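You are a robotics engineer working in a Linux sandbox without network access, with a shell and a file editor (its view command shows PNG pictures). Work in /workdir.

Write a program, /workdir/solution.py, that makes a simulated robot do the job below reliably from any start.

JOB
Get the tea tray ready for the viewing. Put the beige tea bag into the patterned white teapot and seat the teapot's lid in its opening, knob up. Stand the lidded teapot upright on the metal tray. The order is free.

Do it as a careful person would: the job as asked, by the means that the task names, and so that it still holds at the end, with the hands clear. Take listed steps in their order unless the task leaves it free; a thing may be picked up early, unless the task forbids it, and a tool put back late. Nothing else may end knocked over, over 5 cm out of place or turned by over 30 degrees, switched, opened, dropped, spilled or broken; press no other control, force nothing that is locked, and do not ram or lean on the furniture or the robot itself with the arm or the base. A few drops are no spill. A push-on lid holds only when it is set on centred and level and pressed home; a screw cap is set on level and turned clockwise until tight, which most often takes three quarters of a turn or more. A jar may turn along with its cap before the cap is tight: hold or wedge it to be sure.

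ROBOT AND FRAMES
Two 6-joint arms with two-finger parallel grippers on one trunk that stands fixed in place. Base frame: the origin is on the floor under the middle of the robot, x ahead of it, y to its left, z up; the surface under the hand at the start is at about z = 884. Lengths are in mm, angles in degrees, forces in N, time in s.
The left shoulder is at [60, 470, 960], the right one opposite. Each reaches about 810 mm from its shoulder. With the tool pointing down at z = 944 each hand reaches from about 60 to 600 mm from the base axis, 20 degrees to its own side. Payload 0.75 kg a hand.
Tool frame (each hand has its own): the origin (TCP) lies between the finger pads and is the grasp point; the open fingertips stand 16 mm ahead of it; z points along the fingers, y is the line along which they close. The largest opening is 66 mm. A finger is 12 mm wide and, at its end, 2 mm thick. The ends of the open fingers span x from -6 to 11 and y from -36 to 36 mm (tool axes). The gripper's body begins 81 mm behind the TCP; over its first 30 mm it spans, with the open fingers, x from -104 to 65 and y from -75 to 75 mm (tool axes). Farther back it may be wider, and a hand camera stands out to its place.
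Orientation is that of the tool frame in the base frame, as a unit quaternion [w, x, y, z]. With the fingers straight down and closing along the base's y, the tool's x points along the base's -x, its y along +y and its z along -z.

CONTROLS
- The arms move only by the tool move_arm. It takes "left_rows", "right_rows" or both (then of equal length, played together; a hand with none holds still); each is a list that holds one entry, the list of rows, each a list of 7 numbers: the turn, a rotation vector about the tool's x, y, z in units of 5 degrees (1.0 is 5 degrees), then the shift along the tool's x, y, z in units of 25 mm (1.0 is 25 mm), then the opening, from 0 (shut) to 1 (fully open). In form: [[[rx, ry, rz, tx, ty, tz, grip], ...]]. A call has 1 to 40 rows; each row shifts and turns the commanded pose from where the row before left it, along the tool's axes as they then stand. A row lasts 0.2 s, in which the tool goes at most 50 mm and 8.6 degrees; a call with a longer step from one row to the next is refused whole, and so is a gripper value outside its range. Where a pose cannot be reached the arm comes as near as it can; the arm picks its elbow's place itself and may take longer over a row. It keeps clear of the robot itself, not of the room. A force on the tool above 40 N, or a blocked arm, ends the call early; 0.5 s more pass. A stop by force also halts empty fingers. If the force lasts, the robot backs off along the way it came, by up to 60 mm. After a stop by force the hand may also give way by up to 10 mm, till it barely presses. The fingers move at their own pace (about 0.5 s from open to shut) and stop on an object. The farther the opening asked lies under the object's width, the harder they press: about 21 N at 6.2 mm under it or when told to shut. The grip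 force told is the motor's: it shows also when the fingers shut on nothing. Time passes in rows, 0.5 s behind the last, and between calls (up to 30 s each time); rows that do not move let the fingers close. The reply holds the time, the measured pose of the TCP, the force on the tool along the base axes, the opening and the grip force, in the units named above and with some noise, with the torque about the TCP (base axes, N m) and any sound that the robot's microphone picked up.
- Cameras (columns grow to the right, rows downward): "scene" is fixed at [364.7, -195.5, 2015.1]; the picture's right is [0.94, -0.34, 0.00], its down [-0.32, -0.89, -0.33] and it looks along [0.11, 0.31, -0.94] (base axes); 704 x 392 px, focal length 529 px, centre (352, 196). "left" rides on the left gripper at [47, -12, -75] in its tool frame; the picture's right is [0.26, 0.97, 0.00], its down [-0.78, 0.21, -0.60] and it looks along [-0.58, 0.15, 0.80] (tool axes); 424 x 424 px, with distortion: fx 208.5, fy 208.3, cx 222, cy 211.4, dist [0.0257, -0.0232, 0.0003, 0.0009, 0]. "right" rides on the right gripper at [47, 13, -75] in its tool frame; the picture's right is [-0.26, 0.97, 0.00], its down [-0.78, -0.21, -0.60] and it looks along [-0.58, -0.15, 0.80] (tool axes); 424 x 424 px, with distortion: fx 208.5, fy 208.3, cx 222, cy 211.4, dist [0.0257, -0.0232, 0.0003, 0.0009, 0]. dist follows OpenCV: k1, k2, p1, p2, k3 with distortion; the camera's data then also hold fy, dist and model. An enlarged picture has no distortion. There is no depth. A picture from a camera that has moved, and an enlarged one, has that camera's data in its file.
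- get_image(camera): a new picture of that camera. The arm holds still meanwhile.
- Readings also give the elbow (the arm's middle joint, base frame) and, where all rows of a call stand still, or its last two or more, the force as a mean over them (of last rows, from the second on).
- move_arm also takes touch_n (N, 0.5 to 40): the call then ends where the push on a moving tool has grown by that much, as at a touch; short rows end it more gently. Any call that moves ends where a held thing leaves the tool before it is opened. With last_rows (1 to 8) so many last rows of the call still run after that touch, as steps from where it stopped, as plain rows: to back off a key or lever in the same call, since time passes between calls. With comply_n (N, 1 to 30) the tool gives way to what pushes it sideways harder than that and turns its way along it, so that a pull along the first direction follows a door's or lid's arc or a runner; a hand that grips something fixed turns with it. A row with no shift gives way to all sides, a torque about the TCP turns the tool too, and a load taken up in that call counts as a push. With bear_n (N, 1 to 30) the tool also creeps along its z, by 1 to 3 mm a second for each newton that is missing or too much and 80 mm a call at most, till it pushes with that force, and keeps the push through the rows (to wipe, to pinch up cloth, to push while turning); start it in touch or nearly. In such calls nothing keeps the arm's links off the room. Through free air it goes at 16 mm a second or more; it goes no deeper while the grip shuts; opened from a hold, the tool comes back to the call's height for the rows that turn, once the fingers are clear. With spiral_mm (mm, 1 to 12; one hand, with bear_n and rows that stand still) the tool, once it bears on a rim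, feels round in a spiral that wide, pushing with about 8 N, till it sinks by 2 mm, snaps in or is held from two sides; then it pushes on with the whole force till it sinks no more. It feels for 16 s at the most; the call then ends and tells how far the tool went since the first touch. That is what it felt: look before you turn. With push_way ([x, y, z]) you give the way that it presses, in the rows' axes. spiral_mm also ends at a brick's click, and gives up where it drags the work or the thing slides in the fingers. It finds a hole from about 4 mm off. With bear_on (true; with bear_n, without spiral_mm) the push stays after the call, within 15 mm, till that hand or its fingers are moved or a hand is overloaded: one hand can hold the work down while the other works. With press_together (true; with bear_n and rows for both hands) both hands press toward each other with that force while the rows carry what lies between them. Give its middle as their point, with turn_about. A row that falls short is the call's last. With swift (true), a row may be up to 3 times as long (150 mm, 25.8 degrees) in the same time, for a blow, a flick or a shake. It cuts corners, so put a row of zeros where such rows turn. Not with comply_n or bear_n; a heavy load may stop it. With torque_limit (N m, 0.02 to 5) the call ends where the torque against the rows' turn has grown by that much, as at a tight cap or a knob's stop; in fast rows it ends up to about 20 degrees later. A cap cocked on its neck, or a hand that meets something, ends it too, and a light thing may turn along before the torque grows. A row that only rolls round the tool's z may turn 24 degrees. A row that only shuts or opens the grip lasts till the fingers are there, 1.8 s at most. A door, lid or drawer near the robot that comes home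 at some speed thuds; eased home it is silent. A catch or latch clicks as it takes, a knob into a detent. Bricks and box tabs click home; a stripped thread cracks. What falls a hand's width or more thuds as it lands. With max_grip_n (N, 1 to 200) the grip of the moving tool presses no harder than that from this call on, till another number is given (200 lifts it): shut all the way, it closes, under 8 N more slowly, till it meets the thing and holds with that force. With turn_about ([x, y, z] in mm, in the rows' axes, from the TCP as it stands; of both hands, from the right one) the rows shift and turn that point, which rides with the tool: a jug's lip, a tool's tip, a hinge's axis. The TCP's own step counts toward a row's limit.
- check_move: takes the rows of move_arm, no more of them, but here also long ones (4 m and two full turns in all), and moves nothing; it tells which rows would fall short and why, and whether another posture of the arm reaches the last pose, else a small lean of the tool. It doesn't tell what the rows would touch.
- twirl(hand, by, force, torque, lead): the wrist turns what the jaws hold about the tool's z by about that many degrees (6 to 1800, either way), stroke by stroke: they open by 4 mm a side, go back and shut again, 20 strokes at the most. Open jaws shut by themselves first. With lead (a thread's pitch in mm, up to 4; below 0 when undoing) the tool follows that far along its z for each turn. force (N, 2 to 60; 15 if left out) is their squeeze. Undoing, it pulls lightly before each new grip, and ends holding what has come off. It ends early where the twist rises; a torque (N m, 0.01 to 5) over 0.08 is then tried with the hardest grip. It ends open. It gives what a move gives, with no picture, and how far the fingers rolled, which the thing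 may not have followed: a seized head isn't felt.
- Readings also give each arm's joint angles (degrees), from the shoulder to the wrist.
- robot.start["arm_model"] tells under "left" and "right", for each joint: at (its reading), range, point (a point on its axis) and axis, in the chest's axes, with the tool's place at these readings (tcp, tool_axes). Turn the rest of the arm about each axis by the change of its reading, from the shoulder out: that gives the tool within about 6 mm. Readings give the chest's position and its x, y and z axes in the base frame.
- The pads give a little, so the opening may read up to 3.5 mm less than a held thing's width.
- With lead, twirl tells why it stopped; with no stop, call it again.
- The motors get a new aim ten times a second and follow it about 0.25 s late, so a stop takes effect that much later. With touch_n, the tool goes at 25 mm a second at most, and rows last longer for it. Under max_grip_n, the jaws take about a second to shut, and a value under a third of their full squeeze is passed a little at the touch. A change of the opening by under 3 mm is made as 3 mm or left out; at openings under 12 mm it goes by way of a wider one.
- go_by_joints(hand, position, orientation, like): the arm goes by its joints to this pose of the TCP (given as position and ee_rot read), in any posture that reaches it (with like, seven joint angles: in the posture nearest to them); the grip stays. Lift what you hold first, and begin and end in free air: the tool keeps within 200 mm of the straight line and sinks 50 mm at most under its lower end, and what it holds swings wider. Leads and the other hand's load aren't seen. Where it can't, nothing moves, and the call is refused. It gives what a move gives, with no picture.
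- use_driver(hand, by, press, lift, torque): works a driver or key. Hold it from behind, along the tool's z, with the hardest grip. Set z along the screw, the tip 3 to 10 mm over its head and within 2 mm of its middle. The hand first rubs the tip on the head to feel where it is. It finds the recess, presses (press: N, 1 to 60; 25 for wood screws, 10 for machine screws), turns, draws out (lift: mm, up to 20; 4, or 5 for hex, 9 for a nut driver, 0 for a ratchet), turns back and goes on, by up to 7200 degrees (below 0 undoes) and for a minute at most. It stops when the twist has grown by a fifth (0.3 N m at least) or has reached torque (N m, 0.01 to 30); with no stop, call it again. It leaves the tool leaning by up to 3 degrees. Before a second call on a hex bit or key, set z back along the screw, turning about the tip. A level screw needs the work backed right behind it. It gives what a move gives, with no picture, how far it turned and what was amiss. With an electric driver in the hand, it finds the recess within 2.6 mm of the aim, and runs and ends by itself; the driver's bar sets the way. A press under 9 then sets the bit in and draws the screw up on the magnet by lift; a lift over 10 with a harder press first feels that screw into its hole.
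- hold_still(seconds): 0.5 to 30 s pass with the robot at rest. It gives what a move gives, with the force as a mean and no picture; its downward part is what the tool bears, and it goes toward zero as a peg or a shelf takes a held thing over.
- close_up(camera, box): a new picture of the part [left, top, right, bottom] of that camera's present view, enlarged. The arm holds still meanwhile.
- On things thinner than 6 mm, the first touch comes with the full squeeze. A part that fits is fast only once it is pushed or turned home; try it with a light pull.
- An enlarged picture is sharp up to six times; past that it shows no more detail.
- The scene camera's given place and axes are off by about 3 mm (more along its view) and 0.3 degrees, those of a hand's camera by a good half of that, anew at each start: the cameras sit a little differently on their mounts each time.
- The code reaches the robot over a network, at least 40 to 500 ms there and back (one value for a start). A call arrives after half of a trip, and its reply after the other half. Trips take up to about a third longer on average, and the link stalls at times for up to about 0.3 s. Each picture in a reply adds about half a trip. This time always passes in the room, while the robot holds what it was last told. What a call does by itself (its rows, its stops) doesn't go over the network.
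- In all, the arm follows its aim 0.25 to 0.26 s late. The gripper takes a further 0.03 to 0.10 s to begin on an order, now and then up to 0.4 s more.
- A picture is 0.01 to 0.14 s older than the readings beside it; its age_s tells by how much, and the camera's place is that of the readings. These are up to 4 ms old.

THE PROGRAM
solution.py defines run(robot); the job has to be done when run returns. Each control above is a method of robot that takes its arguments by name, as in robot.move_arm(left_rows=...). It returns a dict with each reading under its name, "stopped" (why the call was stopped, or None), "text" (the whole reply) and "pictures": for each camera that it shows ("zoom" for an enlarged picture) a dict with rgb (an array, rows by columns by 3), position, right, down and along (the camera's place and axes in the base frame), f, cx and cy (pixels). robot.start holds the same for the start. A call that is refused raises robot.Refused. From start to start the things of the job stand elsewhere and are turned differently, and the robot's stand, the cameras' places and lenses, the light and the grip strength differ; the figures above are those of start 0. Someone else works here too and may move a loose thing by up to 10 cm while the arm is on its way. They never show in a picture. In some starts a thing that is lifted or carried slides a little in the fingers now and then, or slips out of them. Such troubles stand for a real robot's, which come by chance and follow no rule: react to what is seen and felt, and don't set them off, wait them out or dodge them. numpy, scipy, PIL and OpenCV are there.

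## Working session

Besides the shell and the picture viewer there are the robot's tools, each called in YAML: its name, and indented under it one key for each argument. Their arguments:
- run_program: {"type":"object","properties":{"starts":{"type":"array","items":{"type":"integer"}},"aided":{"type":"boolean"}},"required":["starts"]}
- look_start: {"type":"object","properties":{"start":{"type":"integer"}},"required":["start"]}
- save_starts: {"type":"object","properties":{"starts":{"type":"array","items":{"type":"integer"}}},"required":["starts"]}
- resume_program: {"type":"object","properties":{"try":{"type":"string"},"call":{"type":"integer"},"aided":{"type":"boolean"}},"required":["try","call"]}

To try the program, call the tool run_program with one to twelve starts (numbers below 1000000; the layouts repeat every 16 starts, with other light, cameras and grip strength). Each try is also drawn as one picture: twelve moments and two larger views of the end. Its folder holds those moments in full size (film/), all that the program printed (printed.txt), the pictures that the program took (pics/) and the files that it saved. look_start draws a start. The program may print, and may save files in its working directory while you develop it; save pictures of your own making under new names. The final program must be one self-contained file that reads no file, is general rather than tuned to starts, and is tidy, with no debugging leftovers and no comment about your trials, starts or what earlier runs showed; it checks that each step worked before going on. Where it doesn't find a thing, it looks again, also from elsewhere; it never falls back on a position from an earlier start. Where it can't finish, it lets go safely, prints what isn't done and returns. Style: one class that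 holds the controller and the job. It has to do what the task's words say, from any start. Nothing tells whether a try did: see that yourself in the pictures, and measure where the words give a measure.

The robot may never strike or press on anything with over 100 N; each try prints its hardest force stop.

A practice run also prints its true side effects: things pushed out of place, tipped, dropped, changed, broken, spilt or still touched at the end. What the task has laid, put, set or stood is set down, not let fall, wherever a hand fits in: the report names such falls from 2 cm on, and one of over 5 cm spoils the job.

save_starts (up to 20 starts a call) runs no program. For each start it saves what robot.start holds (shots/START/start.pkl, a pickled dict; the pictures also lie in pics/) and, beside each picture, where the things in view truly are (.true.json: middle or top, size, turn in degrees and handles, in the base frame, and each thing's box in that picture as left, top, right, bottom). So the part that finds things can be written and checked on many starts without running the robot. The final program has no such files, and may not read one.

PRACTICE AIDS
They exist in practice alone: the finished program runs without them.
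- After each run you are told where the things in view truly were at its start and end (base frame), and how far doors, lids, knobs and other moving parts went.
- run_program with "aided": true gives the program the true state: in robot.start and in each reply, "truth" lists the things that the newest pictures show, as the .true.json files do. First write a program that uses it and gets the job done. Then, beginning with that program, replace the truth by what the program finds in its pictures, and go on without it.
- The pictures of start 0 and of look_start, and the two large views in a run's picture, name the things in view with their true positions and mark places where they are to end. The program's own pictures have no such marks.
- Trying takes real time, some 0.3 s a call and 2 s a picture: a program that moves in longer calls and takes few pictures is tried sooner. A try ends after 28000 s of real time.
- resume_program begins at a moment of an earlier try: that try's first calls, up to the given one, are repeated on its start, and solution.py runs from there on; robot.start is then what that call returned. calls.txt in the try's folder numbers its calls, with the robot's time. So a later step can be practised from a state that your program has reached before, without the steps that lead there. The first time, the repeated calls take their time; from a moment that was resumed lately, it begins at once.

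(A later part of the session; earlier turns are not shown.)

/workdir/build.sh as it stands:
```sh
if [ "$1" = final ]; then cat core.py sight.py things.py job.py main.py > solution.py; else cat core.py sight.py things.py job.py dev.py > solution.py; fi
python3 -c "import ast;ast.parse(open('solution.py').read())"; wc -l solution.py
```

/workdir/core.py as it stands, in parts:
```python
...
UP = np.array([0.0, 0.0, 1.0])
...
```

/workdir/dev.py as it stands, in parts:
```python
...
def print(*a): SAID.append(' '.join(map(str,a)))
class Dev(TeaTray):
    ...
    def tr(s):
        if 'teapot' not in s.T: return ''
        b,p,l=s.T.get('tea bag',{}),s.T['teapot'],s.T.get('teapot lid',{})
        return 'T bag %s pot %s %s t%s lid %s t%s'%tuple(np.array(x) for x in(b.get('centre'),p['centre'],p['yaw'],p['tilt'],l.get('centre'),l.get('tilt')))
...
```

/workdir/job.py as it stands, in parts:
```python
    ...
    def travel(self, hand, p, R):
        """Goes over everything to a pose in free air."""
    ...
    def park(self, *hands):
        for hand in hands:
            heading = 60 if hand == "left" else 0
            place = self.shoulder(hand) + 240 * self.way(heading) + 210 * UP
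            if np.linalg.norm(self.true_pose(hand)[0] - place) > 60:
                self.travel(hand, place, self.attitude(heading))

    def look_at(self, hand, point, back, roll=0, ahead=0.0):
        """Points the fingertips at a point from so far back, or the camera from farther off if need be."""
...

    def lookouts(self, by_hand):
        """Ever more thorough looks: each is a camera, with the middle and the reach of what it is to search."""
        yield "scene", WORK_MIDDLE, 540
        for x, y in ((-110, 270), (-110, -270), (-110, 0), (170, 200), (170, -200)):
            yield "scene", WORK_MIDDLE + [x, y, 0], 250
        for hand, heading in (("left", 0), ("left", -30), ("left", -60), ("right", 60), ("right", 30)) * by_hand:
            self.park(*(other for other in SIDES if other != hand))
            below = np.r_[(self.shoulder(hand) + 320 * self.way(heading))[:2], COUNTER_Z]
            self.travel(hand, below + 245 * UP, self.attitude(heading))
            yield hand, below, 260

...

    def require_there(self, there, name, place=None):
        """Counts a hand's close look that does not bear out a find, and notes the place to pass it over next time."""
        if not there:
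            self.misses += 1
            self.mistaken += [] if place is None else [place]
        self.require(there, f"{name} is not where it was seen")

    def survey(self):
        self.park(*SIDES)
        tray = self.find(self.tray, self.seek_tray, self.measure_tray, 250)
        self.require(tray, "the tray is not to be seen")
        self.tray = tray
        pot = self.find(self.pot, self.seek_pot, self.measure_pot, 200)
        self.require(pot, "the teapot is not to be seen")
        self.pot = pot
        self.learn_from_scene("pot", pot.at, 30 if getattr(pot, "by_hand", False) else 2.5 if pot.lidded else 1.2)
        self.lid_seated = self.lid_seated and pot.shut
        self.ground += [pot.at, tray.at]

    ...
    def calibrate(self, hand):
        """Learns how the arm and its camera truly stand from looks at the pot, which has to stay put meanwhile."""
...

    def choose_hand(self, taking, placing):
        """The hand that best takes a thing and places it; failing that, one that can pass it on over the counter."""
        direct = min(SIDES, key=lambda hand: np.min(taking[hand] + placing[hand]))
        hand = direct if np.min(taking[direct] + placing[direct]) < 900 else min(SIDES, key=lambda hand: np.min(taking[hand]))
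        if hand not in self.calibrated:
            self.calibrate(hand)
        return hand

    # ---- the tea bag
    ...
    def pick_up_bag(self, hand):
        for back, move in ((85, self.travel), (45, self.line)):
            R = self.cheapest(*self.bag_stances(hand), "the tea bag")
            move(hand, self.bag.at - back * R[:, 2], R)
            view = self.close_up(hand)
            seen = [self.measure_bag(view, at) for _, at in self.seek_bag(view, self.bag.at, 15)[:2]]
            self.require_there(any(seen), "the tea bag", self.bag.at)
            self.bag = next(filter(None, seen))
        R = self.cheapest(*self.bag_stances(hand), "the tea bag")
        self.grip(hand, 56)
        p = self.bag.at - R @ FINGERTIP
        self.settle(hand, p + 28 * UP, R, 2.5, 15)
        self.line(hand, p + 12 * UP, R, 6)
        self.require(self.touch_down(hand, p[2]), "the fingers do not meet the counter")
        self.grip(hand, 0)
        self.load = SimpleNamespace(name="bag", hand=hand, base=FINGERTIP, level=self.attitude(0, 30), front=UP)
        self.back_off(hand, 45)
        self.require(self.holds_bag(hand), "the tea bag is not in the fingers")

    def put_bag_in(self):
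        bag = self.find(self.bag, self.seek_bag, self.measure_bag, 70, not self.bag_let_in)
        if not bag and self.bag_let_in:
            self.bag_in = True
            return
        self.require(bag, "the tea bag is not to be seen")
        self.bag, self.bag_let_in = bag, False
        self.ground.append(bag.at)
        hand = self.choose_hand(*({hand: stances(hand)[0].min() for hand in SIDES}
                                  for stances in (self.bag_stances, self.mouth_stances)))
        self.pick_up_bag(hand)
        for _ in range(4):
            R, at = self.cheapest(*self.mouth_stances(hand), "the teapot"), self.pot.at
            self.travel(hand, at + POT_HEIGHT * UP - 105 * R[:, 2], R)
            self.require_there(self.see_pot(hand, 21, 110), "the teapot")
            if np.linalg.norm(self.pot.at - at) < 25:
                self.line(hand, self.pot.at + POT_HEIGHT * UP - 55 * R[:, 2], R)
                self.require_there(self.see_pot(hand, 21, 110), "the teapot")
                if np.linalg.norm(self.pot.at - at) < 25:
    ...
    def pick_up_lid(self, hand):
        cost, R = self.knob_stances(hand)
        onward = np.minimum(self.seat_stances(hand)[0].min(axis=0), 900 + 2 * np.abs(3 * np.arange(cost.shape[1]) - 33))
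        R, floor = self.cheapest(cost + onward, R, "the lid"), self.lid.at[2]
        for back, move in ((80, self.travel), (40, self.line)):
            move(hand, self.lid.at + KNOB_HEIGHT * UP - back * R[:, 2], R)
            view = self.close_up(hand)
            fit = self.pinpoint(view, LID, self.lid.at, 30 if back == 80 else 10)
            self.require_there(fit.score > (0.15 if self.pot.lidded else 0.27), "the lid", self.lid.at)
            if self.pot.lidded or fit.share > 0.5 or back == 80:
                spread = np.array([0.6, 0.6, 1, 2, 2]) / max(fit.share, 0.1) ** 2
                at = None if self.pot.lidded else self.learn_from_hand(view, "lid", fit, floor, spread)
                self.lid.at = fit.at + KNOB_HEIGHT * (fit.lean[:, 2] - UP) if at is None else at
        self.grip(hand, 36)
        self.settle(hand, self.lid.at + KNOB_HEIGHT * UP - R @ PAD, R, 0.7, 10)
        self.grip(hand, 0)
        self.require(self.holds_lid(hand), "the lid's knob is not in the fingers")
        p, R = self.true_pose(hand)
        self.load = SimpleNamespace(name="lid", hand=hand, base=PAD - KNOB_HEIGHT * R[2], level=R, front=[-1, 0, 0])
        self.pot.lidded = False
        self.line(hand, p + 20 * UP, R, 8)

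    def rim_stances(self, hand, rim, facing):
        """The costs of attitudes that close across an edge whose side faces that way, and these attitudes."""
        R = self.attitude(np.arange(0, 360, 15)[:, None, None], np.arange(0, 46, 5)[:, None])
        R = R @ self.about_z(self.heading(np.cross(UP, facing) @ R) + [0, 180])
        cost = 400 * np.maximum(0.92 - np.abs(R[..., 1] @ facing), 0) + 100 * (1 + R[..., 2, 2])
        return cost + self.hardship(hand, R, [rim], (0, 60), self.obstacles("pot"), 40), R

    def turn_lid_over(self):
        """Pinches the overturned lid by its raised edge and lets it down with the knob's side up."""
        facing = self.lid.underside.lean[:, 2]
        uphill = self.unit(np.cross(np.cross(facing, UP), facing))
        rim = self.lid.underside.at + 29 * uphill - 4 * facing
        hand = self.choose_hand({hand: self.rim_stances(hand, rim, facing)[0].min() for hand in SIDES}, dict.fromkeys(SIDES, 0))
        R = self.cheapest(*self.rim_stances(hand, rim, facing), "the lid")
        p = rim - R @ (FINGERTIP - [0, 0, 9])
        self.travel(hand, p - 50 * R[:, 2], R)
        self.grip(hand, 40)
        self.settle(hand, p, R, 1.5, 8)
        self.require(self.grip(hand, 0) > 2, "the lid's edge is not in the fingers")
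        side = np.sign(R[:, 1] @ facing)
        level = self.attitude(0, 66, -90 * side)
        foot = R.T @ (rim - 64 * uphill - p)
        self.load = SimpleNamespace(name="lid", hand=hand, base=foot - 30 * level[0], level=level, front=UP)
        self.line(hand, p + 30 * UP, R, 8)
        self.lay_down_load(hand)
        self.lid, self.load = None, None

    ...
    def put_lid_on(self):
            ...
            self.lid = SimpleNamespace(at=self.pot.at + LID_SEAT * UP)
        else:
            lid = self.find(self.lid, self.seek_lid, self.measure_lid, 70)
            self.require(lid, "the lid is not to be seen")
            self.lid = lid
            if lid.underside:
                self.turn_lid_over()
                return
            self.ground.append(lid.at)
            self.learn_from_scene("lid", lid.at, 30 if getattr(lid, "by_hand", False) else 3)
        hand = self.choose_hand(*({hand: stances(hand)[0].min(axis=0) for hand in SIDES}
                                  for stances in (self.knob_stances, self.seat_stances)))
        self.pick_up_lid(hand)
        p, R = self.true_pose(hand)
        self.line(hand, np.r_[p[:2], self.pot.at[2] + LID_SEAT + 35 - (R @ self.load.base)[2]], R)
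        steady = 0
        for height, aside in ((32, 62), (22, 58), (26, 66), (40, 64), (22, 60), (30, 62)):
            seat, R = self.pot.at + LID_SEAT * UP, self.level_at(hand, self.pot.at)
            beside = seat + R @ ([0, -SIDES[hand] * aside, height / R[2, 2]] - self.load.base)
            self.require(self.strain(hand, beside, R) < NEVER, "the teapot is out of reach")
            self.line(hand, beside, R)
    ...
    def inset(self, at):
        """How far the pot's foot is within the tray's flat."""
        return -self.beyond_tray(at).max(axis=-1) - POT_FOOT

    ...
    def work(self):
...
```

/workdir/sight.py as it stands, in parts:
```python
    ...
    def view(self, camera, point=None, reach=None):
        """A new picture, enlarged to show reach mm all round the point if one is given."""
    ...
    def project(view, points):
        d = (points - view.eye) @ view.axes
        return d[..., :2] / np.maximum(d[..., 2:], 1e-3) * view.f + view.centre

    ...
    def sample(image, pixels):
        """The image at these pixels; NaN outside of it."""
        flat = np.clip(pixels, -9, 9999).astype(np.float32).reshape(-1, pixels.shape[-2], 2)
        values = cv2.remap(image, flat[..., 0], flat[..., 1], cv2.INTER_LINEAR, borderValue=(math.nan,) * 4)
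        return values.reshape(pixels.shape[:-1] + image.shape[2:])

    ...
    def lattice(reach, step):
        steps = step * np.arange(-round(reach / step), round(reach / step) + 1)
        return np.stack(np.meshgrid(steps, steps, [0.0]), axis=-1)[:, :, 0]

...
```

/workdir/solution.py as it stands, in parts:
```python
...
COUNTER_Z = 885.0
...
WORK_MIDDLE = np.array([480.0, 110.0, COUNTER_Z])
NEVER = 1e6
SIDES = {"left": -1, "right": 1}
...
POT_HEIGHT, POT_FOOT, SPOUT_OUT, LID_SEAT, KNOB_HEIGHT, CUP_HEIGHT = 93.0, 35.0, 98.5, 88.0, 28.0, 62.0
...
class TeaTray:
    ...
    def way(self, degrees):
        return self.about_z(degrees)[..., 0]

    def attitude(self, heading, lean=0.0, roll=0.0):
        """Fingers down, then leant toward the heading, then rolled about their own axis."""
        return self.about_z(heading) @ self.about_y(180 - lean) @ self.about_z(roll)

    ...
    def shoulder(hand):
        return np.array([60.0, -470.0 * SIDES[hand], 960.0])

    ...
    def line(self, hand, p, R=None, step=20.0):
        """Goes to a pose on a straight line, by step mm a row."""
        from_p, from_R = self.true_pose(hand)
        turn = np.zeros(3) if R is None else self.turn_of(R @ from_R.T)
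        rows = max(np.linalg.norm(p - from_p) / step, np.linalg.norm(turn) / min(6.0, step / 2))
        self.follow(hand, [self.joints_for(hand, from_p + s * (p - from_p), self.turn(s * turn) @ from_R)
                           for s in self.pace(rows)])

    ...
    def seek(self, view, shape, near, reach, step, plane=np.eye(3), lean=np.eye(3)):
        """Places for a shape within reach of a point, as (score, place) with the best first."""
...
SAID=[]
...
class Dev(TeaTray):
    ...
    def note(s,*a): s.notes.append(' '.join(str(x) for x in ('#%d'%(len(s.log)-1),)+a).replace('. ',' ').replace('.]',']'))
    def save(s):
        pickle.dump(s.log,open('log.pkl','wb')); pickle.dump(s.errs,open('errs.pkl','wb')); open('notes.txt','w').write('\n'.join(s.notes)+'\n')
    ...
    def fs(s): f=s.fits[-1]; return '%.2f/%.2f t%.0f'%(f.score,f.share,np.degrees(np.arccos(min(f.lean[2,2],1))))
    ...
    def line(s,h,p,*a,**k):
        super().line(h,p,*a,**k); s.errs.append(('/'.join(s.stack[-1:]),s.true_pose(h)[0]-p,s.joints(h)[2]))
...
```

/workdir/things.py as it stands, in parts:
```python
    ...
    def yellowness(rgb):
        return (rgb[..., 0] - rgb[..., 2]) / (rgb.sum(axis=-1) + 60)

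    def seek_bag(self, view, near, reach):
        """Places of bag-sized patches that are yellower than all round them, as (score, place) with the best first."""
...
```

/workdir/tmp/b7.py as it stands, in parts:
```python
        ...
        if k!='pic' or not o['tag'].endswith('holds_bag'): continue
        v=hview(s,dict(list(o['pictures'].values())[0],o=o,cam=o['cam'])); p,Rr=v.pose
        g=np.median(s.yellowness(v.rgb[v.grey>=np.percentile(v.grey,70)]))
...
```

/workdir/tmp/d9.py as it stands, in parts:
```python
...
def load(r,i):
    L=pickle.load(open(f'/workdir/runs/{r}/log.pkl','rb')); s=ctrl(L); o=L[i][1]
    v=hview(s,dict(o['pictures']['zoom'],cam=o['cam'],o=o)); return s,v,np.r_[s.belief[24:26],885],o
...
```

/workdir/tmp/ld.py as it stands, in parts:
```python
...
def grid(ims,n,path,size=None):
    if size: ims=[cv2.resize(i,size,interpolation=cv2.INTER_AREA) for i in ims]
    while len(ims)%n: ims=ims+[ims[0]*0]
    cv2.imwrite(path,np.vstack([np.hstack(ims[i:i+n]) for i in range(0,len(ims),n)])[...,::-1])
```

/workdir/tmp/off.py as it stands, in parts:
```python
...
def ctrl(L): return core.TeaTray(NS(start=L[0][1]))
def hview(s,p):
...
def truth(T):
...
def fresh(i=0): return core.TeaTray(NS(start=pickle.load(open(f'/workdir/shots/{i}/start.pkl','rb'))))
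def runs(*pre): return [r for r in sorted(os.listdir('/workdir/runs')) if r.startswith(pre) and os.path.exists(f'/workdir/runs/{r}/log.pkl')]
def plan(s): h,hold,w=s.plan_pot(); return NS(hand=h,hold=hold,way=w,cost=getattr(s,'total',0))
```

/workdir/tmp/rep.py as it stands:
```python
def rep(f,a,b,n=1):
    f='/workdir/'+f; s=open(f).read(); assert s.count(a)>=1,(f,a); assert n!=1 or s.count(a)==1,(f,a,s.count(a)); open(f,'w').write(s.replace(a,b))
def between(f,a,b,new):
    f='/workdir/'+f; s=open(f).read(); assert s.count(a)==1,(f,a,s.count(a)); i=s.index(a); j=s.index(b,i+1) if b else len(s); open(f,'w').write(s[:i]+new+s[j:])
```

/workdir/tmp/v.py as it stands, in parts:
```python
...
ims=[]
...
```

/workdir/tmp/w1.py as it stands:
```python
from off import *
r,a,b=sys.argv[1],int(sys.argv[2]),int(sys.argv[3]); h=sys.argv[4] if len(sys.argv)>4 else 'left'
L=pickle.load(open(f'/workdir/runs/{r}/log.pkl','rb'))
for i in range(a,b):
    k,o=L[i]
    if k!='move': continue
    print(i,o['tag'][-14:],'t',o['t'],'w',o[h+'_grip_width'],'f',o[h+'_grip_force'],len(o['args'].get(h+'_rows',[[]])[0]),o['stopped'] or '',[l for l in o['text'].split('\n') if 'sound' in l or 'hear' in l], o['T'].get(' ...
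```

```bash
cd /workdir/runs; echo 121; grep -v "see_pot" 030_start121/notes.txt | cut -c1-170 | head -14; echo 114; grep -v "see_pot\|measure_lid\|see_held" 030_start114/notes.txt | sed 's/tray \[.*inset/inset/' | cut -c1-170 | head -48
```

```text
121
#5 survey pot [325.1 227.2 885 ] -178 lidded 0 (0.95/1.00 t0) tray [623 200] 84 cols 4 inset -229 T bag [400 -70 890] pot [328 227 932] -178.0 t0 lid [311 465 901] t0
#14 surprise pot 2258
#24 survey pot [384.7 304.8 885 ] -171 lidded 0 (0.95/1.00 t0) tray [623 200] 84 cols 4 inset -179 T bag [400 -70 890] pot [388 306 932] -170.0 t0 lid [311 465 901] t0
#24 !! the teapot was moved
#26 survey pot [384.7 304.9 885 ] -170 lidded 0 (0.95/1.00 t0) tray [623 200] 84 cols 4 inset -179 T bag [400 -70 890] pot [388 306 932] -170.0 t0 lid [311 465 901] t0
#39 survey pot [384.6 304.9 885 ] -171 lidded 0 (0.95/1.00 t0) tray [623 200] 84 cols 4 inset -179 T bag [400 -70 890] pot [388 306 932] -170.0 t0 lid [311 465 901] t0
#39 calibrate left [-3.4 -0.6 -0.1]
#41 find seek_bag [ 795 -437  885] False
#56 survey pot [384.7 304.9 885 ] -170 lidded 0 (0.95/1.00 t0) tray [623 200] 84 cols 4 inset -179 T bag [400 -70 890] pot [388 306 932] -170.0 t0 lid [311 465 901] t0
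#56 calibrate right [ 0.7  1  -0.4]
#56 !! the tea bag is out of reach
#58 survey pot [384.7 304.9 885 ] -170 lidded 0 (0.95/1.00 t0) tray [623 200] 84 cols 4 inset -179 T bag [400 -70 890] pot [388 306 932] -170.0 t0 lid [311 465 901] t0
#59 find seek_bag [ 794 -437  885] 
#59 !! the tea bag is out of reach
114
#5 survey pot [432.1  71.7 885 ] 73 lidded 0 (0.94/1.00 t0) inset -177 T bag [ 450 -170  890] pot [434  64 932] 72.0 t0 lid [419 431 901] t0
#18 survey pot [432.1  71.6 885 ] 73 lidded 0 (0.95/1.00 t0) inset -175 T bag [ 450 -170  890] pot [434  64 932] 72.0 t0 lid [419 431 901] t0
#18 calibrate left [ 0.6 -1.4 -0.1]
#33 survey pot [432.2  71.7 885 ] 73 lidded 0 (0.94/1.00 t0) inset -175 T bag [ 450 -170  890] pot [434  64 932] 72.0 t0 lid [419 431 901] t0
#33 calibrate right [-2  -1.4  2.3]
#35 find seek_bag [ 449  -161.5  885 ] False
#50 touch True sunk 8.7 n 7 over -1.5 fz 1 q2 77
#53 pick_up_bag right w1.0 f25 q2 72 lean 1
#80 bag_shows_inside False T bag [439  79 900] pot [434  64 932] 72.0 t0 lid [419 431 901] t0
#83 survey pot [432.1  71.7 885 ] 73 lidded 0 (0.95/1.00 t0) inset -175 T bag [439  79 900] pot [434  64 932] 72.0 t0 lid [419 431 901] t0
#96 find seek_bag None 
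#98 survey pot [432.1  71.7 885 ] 73 lidded 0 (0.95/1.00 t0) inset -175 T bag [439  79 900] pot [434  64 932] 72.0 t0 lid [419 431 901] t0
#100 find seek_lid [413.4 432.8 885 ] False
#110 pick_up_lid left w14.6 f25 q2 126 lean 24 0.56/0.66 t2 [413.3 436.5 884.1]
#124 pot_shows_under_lid True w14.6 f25 q2 70 lean 24
#135 lid_sits_level True 0.34/0.58 t1
#139 survey pot [432.1  71.4 885 ] 73 lidded 2 (0.69/0.70 t0) inset -175 T bag [439  79 900] pot [434  64 932] 72.0 t0 lid [434  67 988] t0
#139 plan_pot left side 0 lean 56 cost 1888 [432  71 931  73] -> [732 341 931 123] n39 maxlift 46
#151 take_hold_of_pot w7.0 f25 q2 83 lean 56
#197 touch True sunk 13.0 n 12 over 1.4 fz -2 q2 54
#207 measure_pot NONE 0.58/0.61 t2
#268 find seek_pot None 
#268 !! the teapot is not to be seen
#271 measure_pot NONE 0.17/0.11 t19
#332 find seek_pot None 
#332 !! the teapot is not to be seen
#335 measure_pot NONE 0.17/0.12 t14
#396 find seek_pot None 
#396 !! the teapot is not to be seen
#399 measure_pot NONE 0.17/0.11 t14
#460 find seek_pot None 
#460 !! the teapot is not to be seen
#463 measure_pot NONE 0.09/0.11 t5
#524 find seek_pot None 
#524 !! the teapot is not to be seen
#527 measure_pot NONE 0.10/0.20 t1
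#588 find seek_pot None 
#588 !! the teapot is not to be seen
#591 measure_pot NONE 0.09/0.07 t11
#652 find seek_pot None 
#652 !! the teapot is not to be seen
#655 measure_pot NONE 0.17/0.08 t17
#716 find seek_pot None 
#716 !! the teapot is not to be seen
#719 measure_pot NONE 0.17/0.12 t9
#780 find seek_pot None 
#780 !! the teapot is not to be seen
#783 measure_pot NONE 0.10/0.06 t1
```

```bash
cd /workdir/tmp; cat > v2.py <<'E'
from off import *
ims=[]
for a in sys.argv[1].split(','):
    r,i=a.split(':'); L=pickle.load(open(f'/workdir/runs/{r}/log.pkl','rb')); i=int(i)
    while L[i][0]!='pic': i-=1
    im=list(L[i][1]['pictures'].values())[0]['rgb'].copy(); cv2.putText(im,a,(3,14),0,.45,(255,0,0),1); ims.append(cv2.resize(im,(704,392)))
grid(ims,2,'v.png')
E
python3 v2.py 030_start121:40,030_start121:41,030_start114:207,030_start114:208
```

```text
(no output)
```

View /workdir/tmp/v.png

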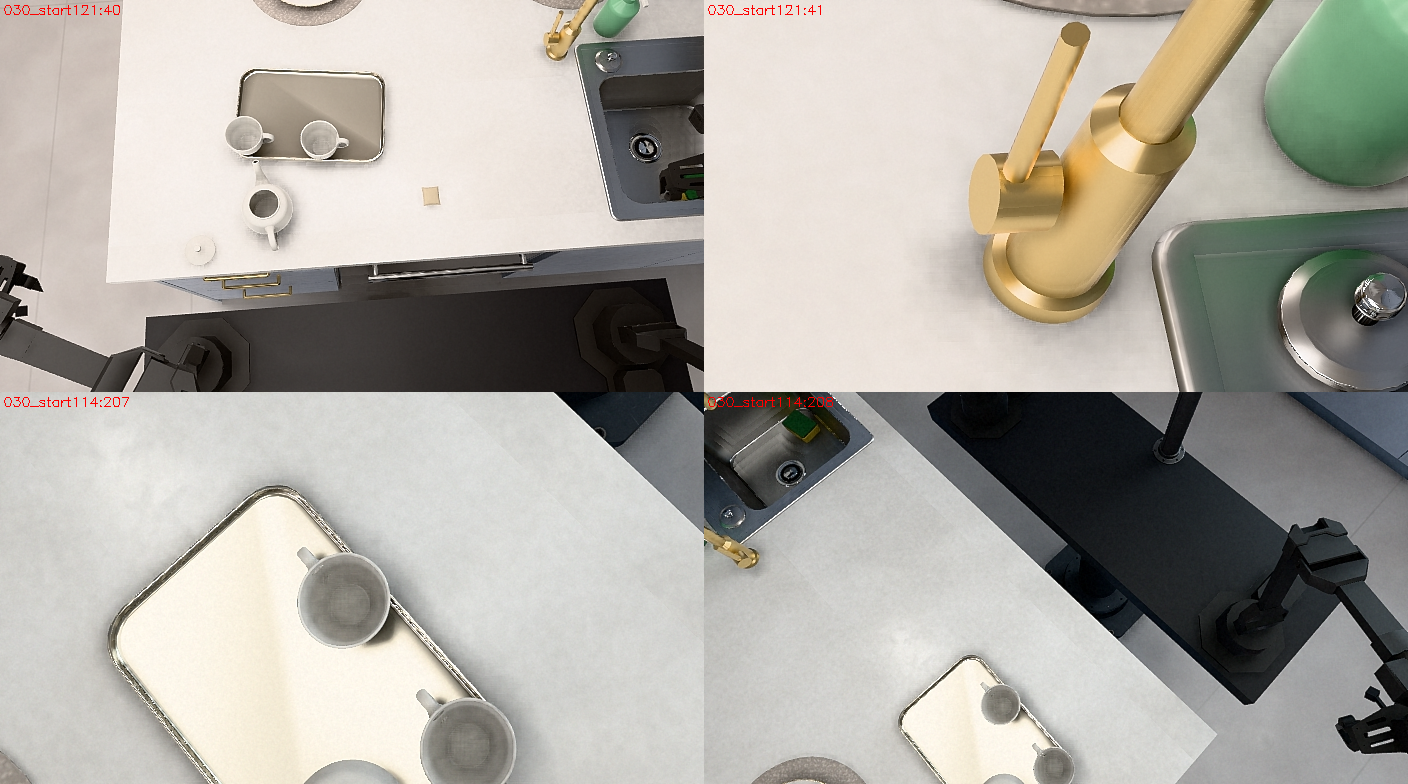

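```bash
cd /workdir/tmp; cat > b8.py <<'E'
from off import *
def feats(self,view,near):
        rgb = self.sample(view.rgb, self.project(view, near + self.lattice(50, 1.0) + 8 * UP))
        lit = np.nan_to_num(rgb.max(axis=-1)) > 0.3 * np.percentile(view.grey, 90)
        if lit[42:59, 42:59].mean() < 0.7: return None
        ground = np.percentile(self.yellowness(rgb[lit]), 35)
        yellow = cv2.GaussianBlur(np.where(lit, self.yellowness(rgb) - ground, 0), (0, 0), 1.0)
        level = np.median(yellow[42:59, 42:59])
        patches = cv2.connectedComponents(cv2.morphologyEx(np.uint8(yellow > 0.6 * level), cv2.MORPH_OPEN, np.ones((7, 7))))[1]
        if not (0.035 < level < 0.3 and patches[50, 50]): return None
        patch, grey = np.uint8(patches == patches[50, 50]), np.nan_to_num(rgb.mean(axis=-1))
        round_it = cv2.dilate(patch, np.ones((21, 21))) > cv2.dilate(patch, np.ones((9, 9)))
        (x, y), sides, yaw = cv2.minAreaRect(cv2.findNonZero(patch))
        if min(sides) > 16 and 26 < max(sides) < 62 and np.mean(grey[round_it] > np.median(grey[patch > 0])) > 0.7:
            return [level,np.mean(yellow[round_it]>.5*level),patch.sum()/np.prod(sides),np.percentile(yellow[patch>0],90)/level,min(sides),max(sides)]
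def one(r):
    L=pickle.load(open(f'/workdir/runs/{r}/log.pkl','rb')); s=ctrl(L); out=[]
    for i,(k,o) in enumerate(L):
        if k!='pic' or 'tea bag' not in o['T'] or 'teapot' not in o['T'] or 'tea tray' not in o['T']: continue
        p=dict(list(o['pictures'].values())[0],o=o,cam=o['cam']); T=o['T']; tr=truth(T)
        if o['cam']=='scene':
            if o['tag']!='find' or p['f']<2500: continue
            v=hview(s,p); px=np.array(v.grey.shape[::-1])/2; ray=v.axes@np.r_[(px-v.centre)/v.f,1]; near=v.eye+ray*(885-v.eye[2])/ray[2]
        elif o['tag']=='pick_up_bag': v=hview(s,p); near=tr.bag
        else: continue
        s.pot=NS(at=tr.pot); s.tray=NS(at=tr.tray,yaw=tr.tray_yaw,cups=tr.cups)
        for _,at in s.seek_bag(v,near,15)[:1]:
            f=feats(s,v,at)
            if f: out.append((r,i,o['cam'],np.linalg.norm((at-tr.bag)[:2])<25,f,at))
        if len(out)>10: break
    return out
if __name__=='__main__':
    from multiprocessing import Pool
    R=sum(Pool(2).map(one,runs('016','018','020','022','026','027','030')),[])
    for cam in (1,0):
      A=np.array([x[4] for x in R if x[3] and (x[2]=='scene')==cam]); print(len(A)); print(np.percentile(A,[0,3,50,97,100],axis=0).round(2))
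    for x in [x for x in R if not x[3]][:20:2]: print(x[:3],np.round(x[4],2),x[5].round())
E
python3 b8.py
```

```text
70
[[ 0.04  0.    0.69  1.01 21.9  35.1 ]
 [ 0.04  0.    0.81  1.01 28.42 35.26]
 [ 0.07  0.    1.01  1.03 37.   43.  ]
 [ 0.18  0.01  1.04  1.21 38.   44.  ]
 [ 0.18  0.01  1.04  1.22 38.   44.  ]]
132
[[ 0.05  0.    0.73  1.   25.35 35.72]
 [ 0.06  0.    0.8   1.01 27.56 37.09]
 [ 0.07  0.    1.    1.02 37.   42.  ]
 [ 0.19  0.01  1.03  1.06 40.55 47.94]
 [ 0.2   0.01  1.04  1.09 43.32 54.58]]
('030_start121', 41, 'scene') [ 0.23  0.53  0.71  1.09 37.   47.  ] [ 793. -442.  885.]
('030_start121', 62, 'scene') [ 0.24  0.53  0.71  1.08 38.   47.  ] [ 795. -438.  885.]
('030_start121', 68, 'scene') [ 0.24  0.53  0.71  1.09 38.   47.  ] [ 795. -438.  885.]
('030_start121', 74, 'scene') [ 0.24  0.52  0.68  1.12 37.   47.  ] [ 793. -442.  885.]
('030_start121', 80, 'scene') [ 0.24  0.52  0.68  1.11 37.   47.  ] [ 793. -442.  885.]
('030_start121', 86, 'scene') [ 0.24  0.53  0.7   1.09 38.   47.  ] [ 793. -439.  885.]
```

```bash
cd /workdir/tmp; python3 - <<'E'
from rep import *
rep('things.py','''        if min(sides) > 16 and 26 < max(sides) < 62 and np.mean(grey[round_it] > np.median(grey[patch > 0])) > 0.7:
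''','''        if (min(sides) > 16 and 26 < max(sides) < 62 and np.mean(yellow[round_it] > 0.5 * level) < 0.15
                and np.mean(grey[round_it] > np.median(grey[patch > 0])) > 0.7):
''')
between('job.py','''    def lookouts(self''','''    def require_there''','''    def nearer_hand(self, point):
        return min(SIDES, key=lambda hand: np.linalg.norm(point - self.shoulder(hand)))

    def may_be_at(self, point):
        """Whether a place is within reach, and not one where a closer look has found nothing."""
        return (np.linalg.norm(point - self.shoulder(self.nearer_hand(point))) < 790
                and all(np.linalg.norm(point - wrong) > 30 for wrong in self.mistaken))

    def lookouts(self, last, by_hand):
        """Ever more thorough looks: each is a camera, with the middle and the reach of what it is to search."""
        yield "scene", WORK_MIDDLE, 540
        for x, y in ((-110, 270), (-110, -270), (-110, 0), (170, 200), (170, -200)):
            yield "scene", WORK_MIDDLE + [x, y, 0], 250
        for roll in (0, 50, -50) if last and by_hand else ():
            hand = self.nearer_hand(last.at)
            self.look_at(hand, last.at + POT_HEIGHT * UP, 90, roll, 50)
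            yield hand, last.at, 150
        for hand, heading in (("left", 0), ("left", -30), ("left", -60), ("right", 60), ("right", 30)) * by_hand:
            self.park(*(other for other in SIDES if other != hand))
            below = np.r_[(self.shoulder(hand) + 320 * self.way(heading))[:2], COUNTER_Z]
            self.travel(hand, below + 245 * UP, self.attitude(heading))
            yield hand, below, 260

    def find(self, last, seek, measure, size, by_hand=True):
        """Looks for a thing where it last was, then everywhere; each likely place gets an enlarged picture."""
        last = last if last and self.may_be_at(last.at) else None
        found = last and measure(self.view("scene", last.at, size), last.at)
        if found:
            return SimpleNamespace(**vars(found), by_hand=False)
        for camera, middle, reach in self.lookouts(last, by_hand):
            for at in [at for _, at in seek(self.view(camera, middle, reach), middle, reach) if self.may_be_at(at)][:4]:
                found = measure(self.view(camera, at, size), at)
                if found:
                    self.park(*SIDES)
                    return SimpleNamespace(**vars(found), by_hand=camera in SIDES)
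        self.mistaken = []
        return None

''')
rep('job.py','''30 if getattr(pot, "by_hand", False) else''','''30 if pot.by_hand else''')
rep('job.py','''30 if getattr(lid, "by_hand", False) else''','''30 if lid.by_hand else''')
rep('job.py','''        self.bag, self.bag_let_in = bag, False
        self.ground.append(bag.at)
        hand = self.choose_hand(*({hand: stances(hand)[0].min() for hand in SIDES}
                                  for stances in (self.bag_stances, self.mouth_stances)))
''','''        self.bag, self.bag_let_in = bag, False
        hand = self.choose_hand("the tea bag", bag.at, *({hand: stances(hand)[0].min() for hand in SIDES}
                                                         for stances in (self.bag_stances, self.mouth_stances)))
''')
rep('job.py','''            self.bag = next(filter(None, seen))
''','''            self.bag = next(filter(None, seen))
        self.ground.append(self.bag.at)
''')
rep('job.py','''            self.ground.append(lid.at)
''','')
rep('job.py','''        self.pot.lidded = False
        self.line(hand, p + 20 * UP, R, 8)''','''        self.pot.lidded = False
        self.ground.append(self.lid.at)
        self.line(hand, p + 20 * UP, R, 8)''')
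rep('job.py','''        hand = self.choose_hand(*({hand: stances(hand)[0].min(axis=0) for hand in SIDES}
                                  for stances in (self.knob_stances, self.seat_stances)))
''','''        hand = self.choose_hand("the lid", self.lid.at, *({hand: stances(hand)[0].min(axis=0) for hand in SIDES}
                                                          for stances in (self.knob_stances, self.seat_stances)))
''')
rep('job.py','''        hand = self.choose_hand({hand: self.rim_stances(hand, rim, facing)[0].min() for hand in SIDES}, dict.fromkeys(SIDES, 0))
''','''        taking = {hand: self.rim_stances(hand, rim, facing)[0].min() for hand in SIDES}
        hand = self.choose_hand("the lid", self.lid.at, taking, dict.fromkeys(SIDES, 0))
''')
rep('job.py','''    def choose_hand(self, taking, placing):''','''    def choose_hand(self, name, place, taking, placing):''')
rep('job.py','''        if hand not in self.calibrated:
            self.calibrate(hand)
        return hand
''','''        if np.min(taking[hand]) >= NEVER:
            self.mistaken.append(place)
            raise RuntimeError(f"{name} seems to be out of reach")
        if hand not in self.calibrated:
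            self.calibrate(hand)
        return hand
''')
E
cd ..; cat > exp.py <<'E'

class Blind(Dev):
    def measure_pot(s,v,near):
        if v.camera=='scene' and s.lid_seated and s.inset(s.pot.at)>-4: return None
        r=super().measure_pot(v,near)
        if v.camera!='scene': s.note('BYHAND',r and (r.at,round(r.yaw),r.shut),s.fs())
        return r
def run(robot):
    s=Blind(robot)
    try: s.work()
    except Exception: s.note(traceback.format_exc()); builtins.print('CRASH',traceback.format_exc()[-250:])
    finally: s.notes+=['#0 said '+x for x in SAID if 'stopped' in x]; s.save(); builtins.print(SAID[-1][:8],sum(x.startswith('Trouble') for x in SAID),'troubles')
E
sh build.sh; cat exp.py >> solution.py; cd runs; for r in 113 115 117 118; do echo == $r; grep "!!\|STOP\|None\|False" 030_start$r/notes.txt | grep -v "find seek.*False" | cut -c1-120 | head; done
```

```text
1498 solution.py
== 113
#84 bag_shows_inside False T bag [386  53 899] pot [381  41 932] -79.0 t0 lid [439 389 901] t0
#101 find seek_bag None 
#125    STOP row 5 (left hand): the held thing left the tool; the commanded p q2 [107, 89]
#138 !! the lid is not where it was seen
#183 pot_shows_under_lid False w14.4 f25 q2 70 lean 21
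== 115
#80 bag_shows_inside False T bag [405  23 900] pot [397  12 932] -175.0 t0 lid [311 235 901] t0
#96 find seek_bag None 
#105 !! the lid is not where it was seen
#130    STOP row 7 (left hand): the held thing left the tool; the commanded p q2 [122, 90]
#207 pot_hangs_level False match 0.45 node 6/45 t18 w8.7 f27 q2 80 lean 40
#207 !! the teapot slides in the fingers
== 117
#88 !! the lid is not where it was seen
== 118
#56 !! the teapot is out of reach
#135 !! the lid is not where it was seen
```

run_program:
  starts: [114,121,124,125,126,127]
  aided: true

```text
start 114: the program ran to its end; ended at 756 s after 763 calls; force stops 0; side effects: none; picture: runs/031_start114/film.png
truly, at the start (base frame, mm): tea bag middle [450.0, -170.0, 890.0]; teapot middle [434.0, 64.0, 932.0], turned 72.0 degrees; teapot lid middle [419.0, 431.0, 901.0], turned -39.0 degrees; tea tray top [689.0, 216.0, 889.0], turned -92.0 degrees; teacup middle [603.0, 177.0, 920.0], turned -92.0 degrees; teacup middle [613.0, 352.0, 920.0], turned -92.0 degrees
truly, at the end (base frame, mm): tea bag middle [737.0, 348.0, 904.0]; teapot middle [740.0, 330.0, 936.0], turned 122.0 degrees; teapot lid middle [737.0, 334.0, 992.0], turned -22.0 degrees; tea tray top [689.0, 216.0, 889.0], turned -92.0 degrees
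truly, parts that move: top island drawer slides from 0 (shut) to 424 (open) mm: 0 at the start, 0 to 0 on the way, 0 at the end; dishwasher program dial turns from 0 (shut) to 240 (open) degrees: 0 at the start, 0 to 0 on the way, 0 at the end; dishwasher door turns from 0 (shut) to 88 (open) degrees: -0 at the start, -0 to -0 on the way, -0 at the end
Done: th 7 troubles

start 121: the program ran to its end; ended at 893 s after 659 calls; force stops 0; side effects: none; picture: runs/031_start121/film.png
truly, at the start (base frame, mm): tea bag middle [400.0, -70.0, 890.0]; teapot middle [328.0, 227.0, 932.0], turned -178.0 degrees; teapot lid middle [311.0, 465.0, 901.0], turned -163.0 degrees; tea tray top [626.0, 199.0, 889.0], turned -96.0 degrees; teacup middle [561.0, 340.0, 920.0], turned -96.0 degrees; teacup middle [537.0, 167.0, 920.0], turned -97.0 degrees; tea tray middle [626.0, 199.0, 893.0], turned -96.0 degrees
truly, at the end (base frame, mm): tea bag middle [343.0, -127.0, 892.0]; teapot middle [358.0, 154.0, 932.0], turned 177.0 degrees; teapot lid middle [311.0, 465.0, 901.0], turned -163.0 degrees; tea tray top [626.0, 199.0, 889.0], turned -96.0 degrees
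truly, parts that move: top island drawer slides from 0 (shut) to 424 (open) mm: 0 at the start, 0 to 0 on the way, 0 at the end; dishwasher door turns from 0 (shut) to 88 (open) degrees: -0 at the start, -0 to -0 on the way, -0 at the end; dishwasher program dial turns from 0 (shut) to 240 (open) degrees: 0 at the start, 0 to 0 on the way, 0 at the end
Not done 16 troubles

start 124: the program ran to its end; ended at 1346 s after 1297 calls; force stops 0; side effects: none; picture: runs/031_start124/film.png
truly, at the start (base frame, mm): tea bag middle [400.0, -70.0, 890.0]; teapot middle [346.0, 139.0, 932.0], turned -146.0 degrees; teapot lid middle [341.0, 441.0, 901.0], turned -13.0 degrees; tea tray top [648.0, 58.0, 889.0], turned -109.0 degrees; teacup middle [555.0, 45.0, 920.0], turned -109.0 degrees; teacup middle [614.0, 210.0, 920.0], turned -108.0 degrees
truly, at the end (base frame, mm): tea bag middle [634.0, -45.0, 903.0]; teapot middle [642.0, -42.0, 936.0], turned -146.0 degrees; teapot lid middle [638.0, -43.0, 992.0], turned -62.0 degrees; tea tray top [648.0, 58.0, 889.0], turned -109.0 degrees
truly, parts that move: top island drawer slides from 0 (shut) to 424 (open) mm: 0 at the start, 0 to 0 on the way, 0 at the end; middle island drawer slides from 0 (shut) to 424 (open) mm: 0 at the start, 0 to 0 on the way, 0 at the end; tap lever turns from 0 (shut) to 50 (open) degrees: 0 at the start, 0 to 0 on the way, 0 at the end; dishwasher program dial turns from 0 (shut) to 240 (open) degrees: 0 at the start, 0 to 0 on the way, 0 at the end
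Not done 13 troubles

start 125: the program ran to its end; ended at 957 s after 1236 calls; force stops 0; side effects: none; picture: runs/031_start125/film.png
truly, at the start (base frame, mm): tea bag middle [400.0, -20.0, 890.0]; teapot middle [430.0, 121.0, 932.0], turned 6.0 degrees; teapot lid middle [421.0, 416.0, 901.0], turned -78.0 degrees; tea tray top [713.0, 108.0, 889.0], turned 97.0 degrees
truly, at the end (base frame, mm): tea bag middle [673.0, 194.0, 902.0]; teapot middle [674.0, 195.0, 936.0], turned 116.0 degrees; teapot lid middle [673.0, 197.0, 992.0], turned -2.0 degrees; tea tray top [713.0, 108.0, 889.0], turned 97.0 degrees
truly, parts that move: top island drawer slides from 0 (shut) to 424 (open) mm: 0 at the start, 0 to 0 on the way, 0 at the end; dishwasher door turns from 0 (shut) to 88 (open) degrees: -0 at the start, -0 to -0 on the way, -0 at the end; middle island drawer slides from 0 (shut) to 424 (open) mm: 0 at the start, 0 to 0 on the way, 0 at the end; dishwasher program dial turns from 0 (shut) to 240 (open) degrees: 0 at the start, 0 to 0 on the way, 0 at the end; tap lever turns from 0 (shut) to 50 (open) degrees: 0 at the start, 0 to 0 on the way, 0 at the end
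Not done 12 troubles

start 126: the program ran to its end; ended at 1320 s after 1168 calls; force stops 0; side effects: none; picture: runs/031_start126/film.png
truly, at the start (base frame, mm): tea bag middle [400.0, -20.0, 890.0]; teapot middle [351.0, 148.0, 932.0], turned 117.0 degrees; teapot lid middle [342.0, 452.0, 901.0], turned 125.0 degrees; tea tray top [653.0, 140.0, 889.0], turned 119.0 degrees
truly, at the end (base frame, mm): teapot middle [583.0, 204.0, 936.0], turned 119.0 degrees; teapot lid middle [580.0, 205.0, 992.0], turned 98.0 degrees; tea tray top [653.0, 140.0, 889.0], turned 119.0 degrees
truly, parts that move: top island drawer slides from 0 (shut) to 424 (open) mm: 0 at the start, 0 to 0 on the way, 0 at the end; dishwasher door turns from 0 (shut) to 88 (open) degrees: -0 at the start, -0 to -0 on the way, -0 at the end; dishwasher program dial turns from 0 (shut) to 240 (open) degrees: 0 at the start, 0 to 0 on the way, 0 at the end
Not done 13 troubles

start 127: the program ran to its end; ended at 285 s after 243 calls; force stops 0; side effects: none; picture: runs/031_start127/film.png
truly, at the start (base frame, mm): tea bag middle [350.0, -20.0, 890.0]; teapot middle [284.0, 145.0, 932.0], turned 127.0 degrees; teapot lid middle [328.0, 357.0, 901.0], turned -105.0 degrees; tea tray top [567.0, 111.0, 889.0], turned -87.0 degrees; teacup middle [481.0, 240.0, 920.0], turned -87.0 degrees; teacup middle [484.0, 66.0, 920.0], turned -88.0 degrees; tea tray middle [567.0, 111.0, 893.0], turned -87.0 degrees
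truly, at the end (base frame, mm): tea bag middle [606.0, 200.0, 903.0]; teapot middle [605.0, 194.0, 936.0], turned 98.0 degrees; teapot lid middle [606.0, 196.0, 992.0], turned -164.0 degrees; tea tray top [567.0, 111.0, 889.0], turned -87.0 degrees
truly, parts that move: dishwasher program dial turns from 0 (shut) to 240 (open) degrees: 0 at the start, 0 to 0 on the way, 0 at the end
Done: th 0 troubles
```

```bash
cd /workdir/runs; sed 's/tray \[.*inset/inset/' 031_start121/notes.txt | cut -c1-140 | head -60; grep BYHAND 031_start124/notes.txt | head -8
```

```text
#5 survey pot [325.1 227.2 885 ] -178 lidded 0 (0.95/1.00 t0) inset -229 T bag [400 -70 890] pot [328 227 932] -178.0 t0 lid [311 465 901] t
#7 see_pot l True 0.98/1.00 t7 d[ 0.7 -0.5  1.8]
#10 surprise pot 2551
#10 see_pot l False 0.99/0.97 t1 d[0 0 0]
#14 see_pot l False 0.42/0.49 t6 d[0 0 0]
#18 see_pot l False 0.65/0.71 t0 d[0 0 0]
#21 surprise pot 4034
#21 see_pot l False 0.98/1.00 t1 d[0 0 0]
#24 survey pot [354.8 154.7 885 ] 178 lidded 0 (0.95/1.00 t0) inset -192 T bag [400 -70 890] pot [358 154 932] 177.0 t0 lid [311 465 901] t0
#24 !! the teapot was moved
#26 survey pot [354.8 154.6 885 ] 177 lidded 0 (0.95/1.00 t0) inset -192 T bag [400 -70 890] pot [358 154 932] 177.0 t0 lid [311 465 901] t0
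#28 see_pot l True 0.98/1.00 t7 d[ 0.4 -0.3  1.7]
#31 see_pot l True 0.99/1.00 t2 d[-0.2  0.3 -1.5]
#35 see_pot l True 0.99/1.00 t2 d[-0.2 -0.4  0.2]
#39 survey pot [354.8 154.6 885 ] 177 lidded 0 (0.95/1.00 t0) inset -192 T bag [400 -70 890] pot [358 154 932] 177.0 t0 lid [311 465 901] t0
#39 calibrate left [-3.4 -0.6 -0.1]
#42 see_pot r True 0.99/0.97 t3 d[ 0.1 -0.3  0.1]
#45 see_pot r True 0.98/0.95 t1 d[-0.4  0  -0 ]
#49 see_pot r True 0.99/0.91 t1 d[0.7 0.2 0.8]
#53 survey pot [354.8 154.6 885 ] 177 lidded 0 (0.95/1.00 t0) inset -192 T bag [400 -70 890] pot [358 154 932] 177.0 t0 lid [311 465 901] t0
#53 calibrate right [ 0.7  1  -0.3]
#56 find seek_bag [399.5 -67.5 885 ] False
#77 touch True sunk 15.5 n 12 over -0.8 fz 2 q2 58
#80 pick_up_bag left w0.4 f27 q2 63 lean 27
#84 see_pot l True 0.84/0.92 t1 d[0.1 0.2 0.3]
#86 see_pot l True 0.70/0.72 t1 d[-0.3 -0.6 -0.4]
#87 holds_bag False
#87 !! the tea bag has slipped out
#110 touch True sunk 25.2 n 19 over -0.4 fz 10 q2 60
#110 lay_down_load done
#117 survey pot [354.8 154.6 885 ] 177 lidded 0 (0.95/1.00 t0) inset -192 T bag [ 332 -144  892] pot [358 154 932] 177.0 t0 lid [311 465 901
#121 find seek_bag [ 332.6 -140.6  885 ] False
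#143 touch True sunk 15.8 n 11 over -0.2 fz -2 q2 49
#146 holds_bag False
#146 !! the tea bag is not in the fingers
#148 holds_bag False
#155 survey pot [354.8 154.6 885 ] 177 lidded 0 (0.95/1.00 t0) inset -192 T bag [ 343 -127  892] pot [358 154 932] 177.0 t0 lid [311 465 901
#192 find seek_bag [ 339.3 -127.6  885 ] True
#195 !! the tea bag is not where it was seen
#202 survey pot [354.8 154.6 885 ] 177 lidded 0 (0.95/1.00 t0) inset -192 T bag [ 343 -127  892] pot [358 154 932] 177.0 t0 lid [311 465 901
#205 find seek_bag [236.5 400  885 ] False
#208 !! the tea bag is not where it was seen
#215 survey pot [354.8 154.6 885 ] 177 lidded 0 (0.95/1.00 t0) inset -191 T bag [ 343 -127  892] pot [358 154 932] 177.0 t0 lid [311 465 901
#257 find seek_bag None 
#257 !! the tea bag is not to be seen
#260 survey pot [354.8 154.6 885 ] 177 lidded 0 (0.95/1.00 t0) inset -191 T bag [ 343 -127  892] pot [358 154 932] 177.0 t0 lid [311 465 901
#311 find seek_bag [ 336.1 -119.8  885 ] True
#314 !! the tea bag is not where it was seen
#321 survey pot [354.8 154.6 885 ] 177 lidded 0 (0.95/1.00 t0) inset -191 T bag [ 343 -127  892] pot [358 154 932] 177.0 t0 lid [311 465 901
#324 find seek_bag [233.5 400  885 ] False
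#327 !! the tea bag is not where it was seen
#334 survey pot [354.8 154.6 885 ] 177 lidded 0 (0.95/1.00 t0) inset -191 T bag [ 343 -127  892] pot [358 154 932] 177.0 t0 lid [311 465 901
#336 see_pot l True 0.98/1.00 t7 d[ 0.4 -0.3  1.6]
#339 see_pot l True 0.99/1.00 t2 d[-0.1  0.4 -1.5]
#343 see_pot l True 0.99/1.00 t2 d[-0.3 -0.6  0.7]
#347 survey pot [354.7 154.7 885 ] 177 lidded 0 (0.94/1.00 t0) inset -191 T bag [ 343 -127  892] pot [358 154 932] 177.0 t0 lid [311 465 901
#347 calibrate left [-3.4 -0.6 -0.1]
#350 see_pot r True 0.99/0.94 t3 d[ 0.1 -0.3  0 ]
#354 see_pot r True 0.98/0.93 t1 d[-0.4 -0.1 -0 ]
#358 see_pot r True 0.99/0.91 t1 d[0.8 0.5 0.9]
#222 BYHAND None 0.45/0.65 t2
#227 BYHAND None 0.45/0.65 t2
#228 BYHAND None 0.45/0.65 t2
#229 BYHAND None 0.45/0.65 t2
#234 BYHAND None 0.45/0.65 t2
#235 BYHAND None 0.45/0.65 t2
#236 BYHAND None 0.45/0.65 t2
#241 BYHAND None 0.45/0.65 t2
```

```bash
cd /workdir/tmp; python3 v.py 031_start121 79,87,121,146,148,156,195,205,031_start124:220,222,226,233 330; python3 w1.py 031_start121 77 90 | cut -c1-60; python3 w1.py 031_start121 143 150 right | cut -c1-60;  python3 w1.py 031_start121 143 150 | cut -c1-60
```

```text
77 pick_up_bag t 133.8 w 56.2 f 0.5 1  [] [311.0, 465.0, 901
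78 pick_up_bag t 140.0 w 5.7 f 4.0 3  ['heard: rip'] [311.0,
79 pick_up_bag t 141.9 w 0.4 f 26.9 4  [] [311.0, 465.0, 901
81  t 144.7 w 0.3 f 26.7 7  [] [311.0, 465.0, 901.0]
82  t 147.1 w 0.1 f 27.3 8  [] [311.0, 465.0, 901.0]
83  t 148.1 w 0.1 f 26.7 1  [] [311.0, 465.0, 901.0]
85  t 150.7 w 0.1 f 27.1 4  [] [311.0, 465.0, 901.0]
88  t 153.7 w 0.1 f 27.4 3  [] [311.0, 465.0, 901.0]
143 pick_up_bag t 229.8 w 66.0 f 0.1 0  [] [311.0, 465.0, 90
144 pick_up_bag t 231.9 w 66.0 f 0.1 0  [] [311.0, 465.0, 90
145 pick_up_bag t 233.5 w 66.0 f 0.0 0  [] [311.0, 465.0, 90
147  t 235.5 w 66.0 f 0.1 0  [] [311.0, 465.0, 901.0]
149  t 237.7 w 66.0 f 0.1 0  [] [311.0, 465.0, 901.0]
143 pick_up_bag t 229.8 w 56.0 f 0.1 1  [] [311.0, 465.0, 90
144 pick_up_bag t 231.9 w 0.7 f 20.2 3  [] [311.0, 465.0, 90
145 pick_up_bag t 233.5 w 0.7 f 19.9 4  [] [311.0, 465.0, 90
147  t 235.5 w 0.7 f 20.5 3  [] [311.0, 465.0, 901.0]
149  t 237.7 w 35.6 f 0.0 3  [] [311.0, 465.0, 901.0]
```

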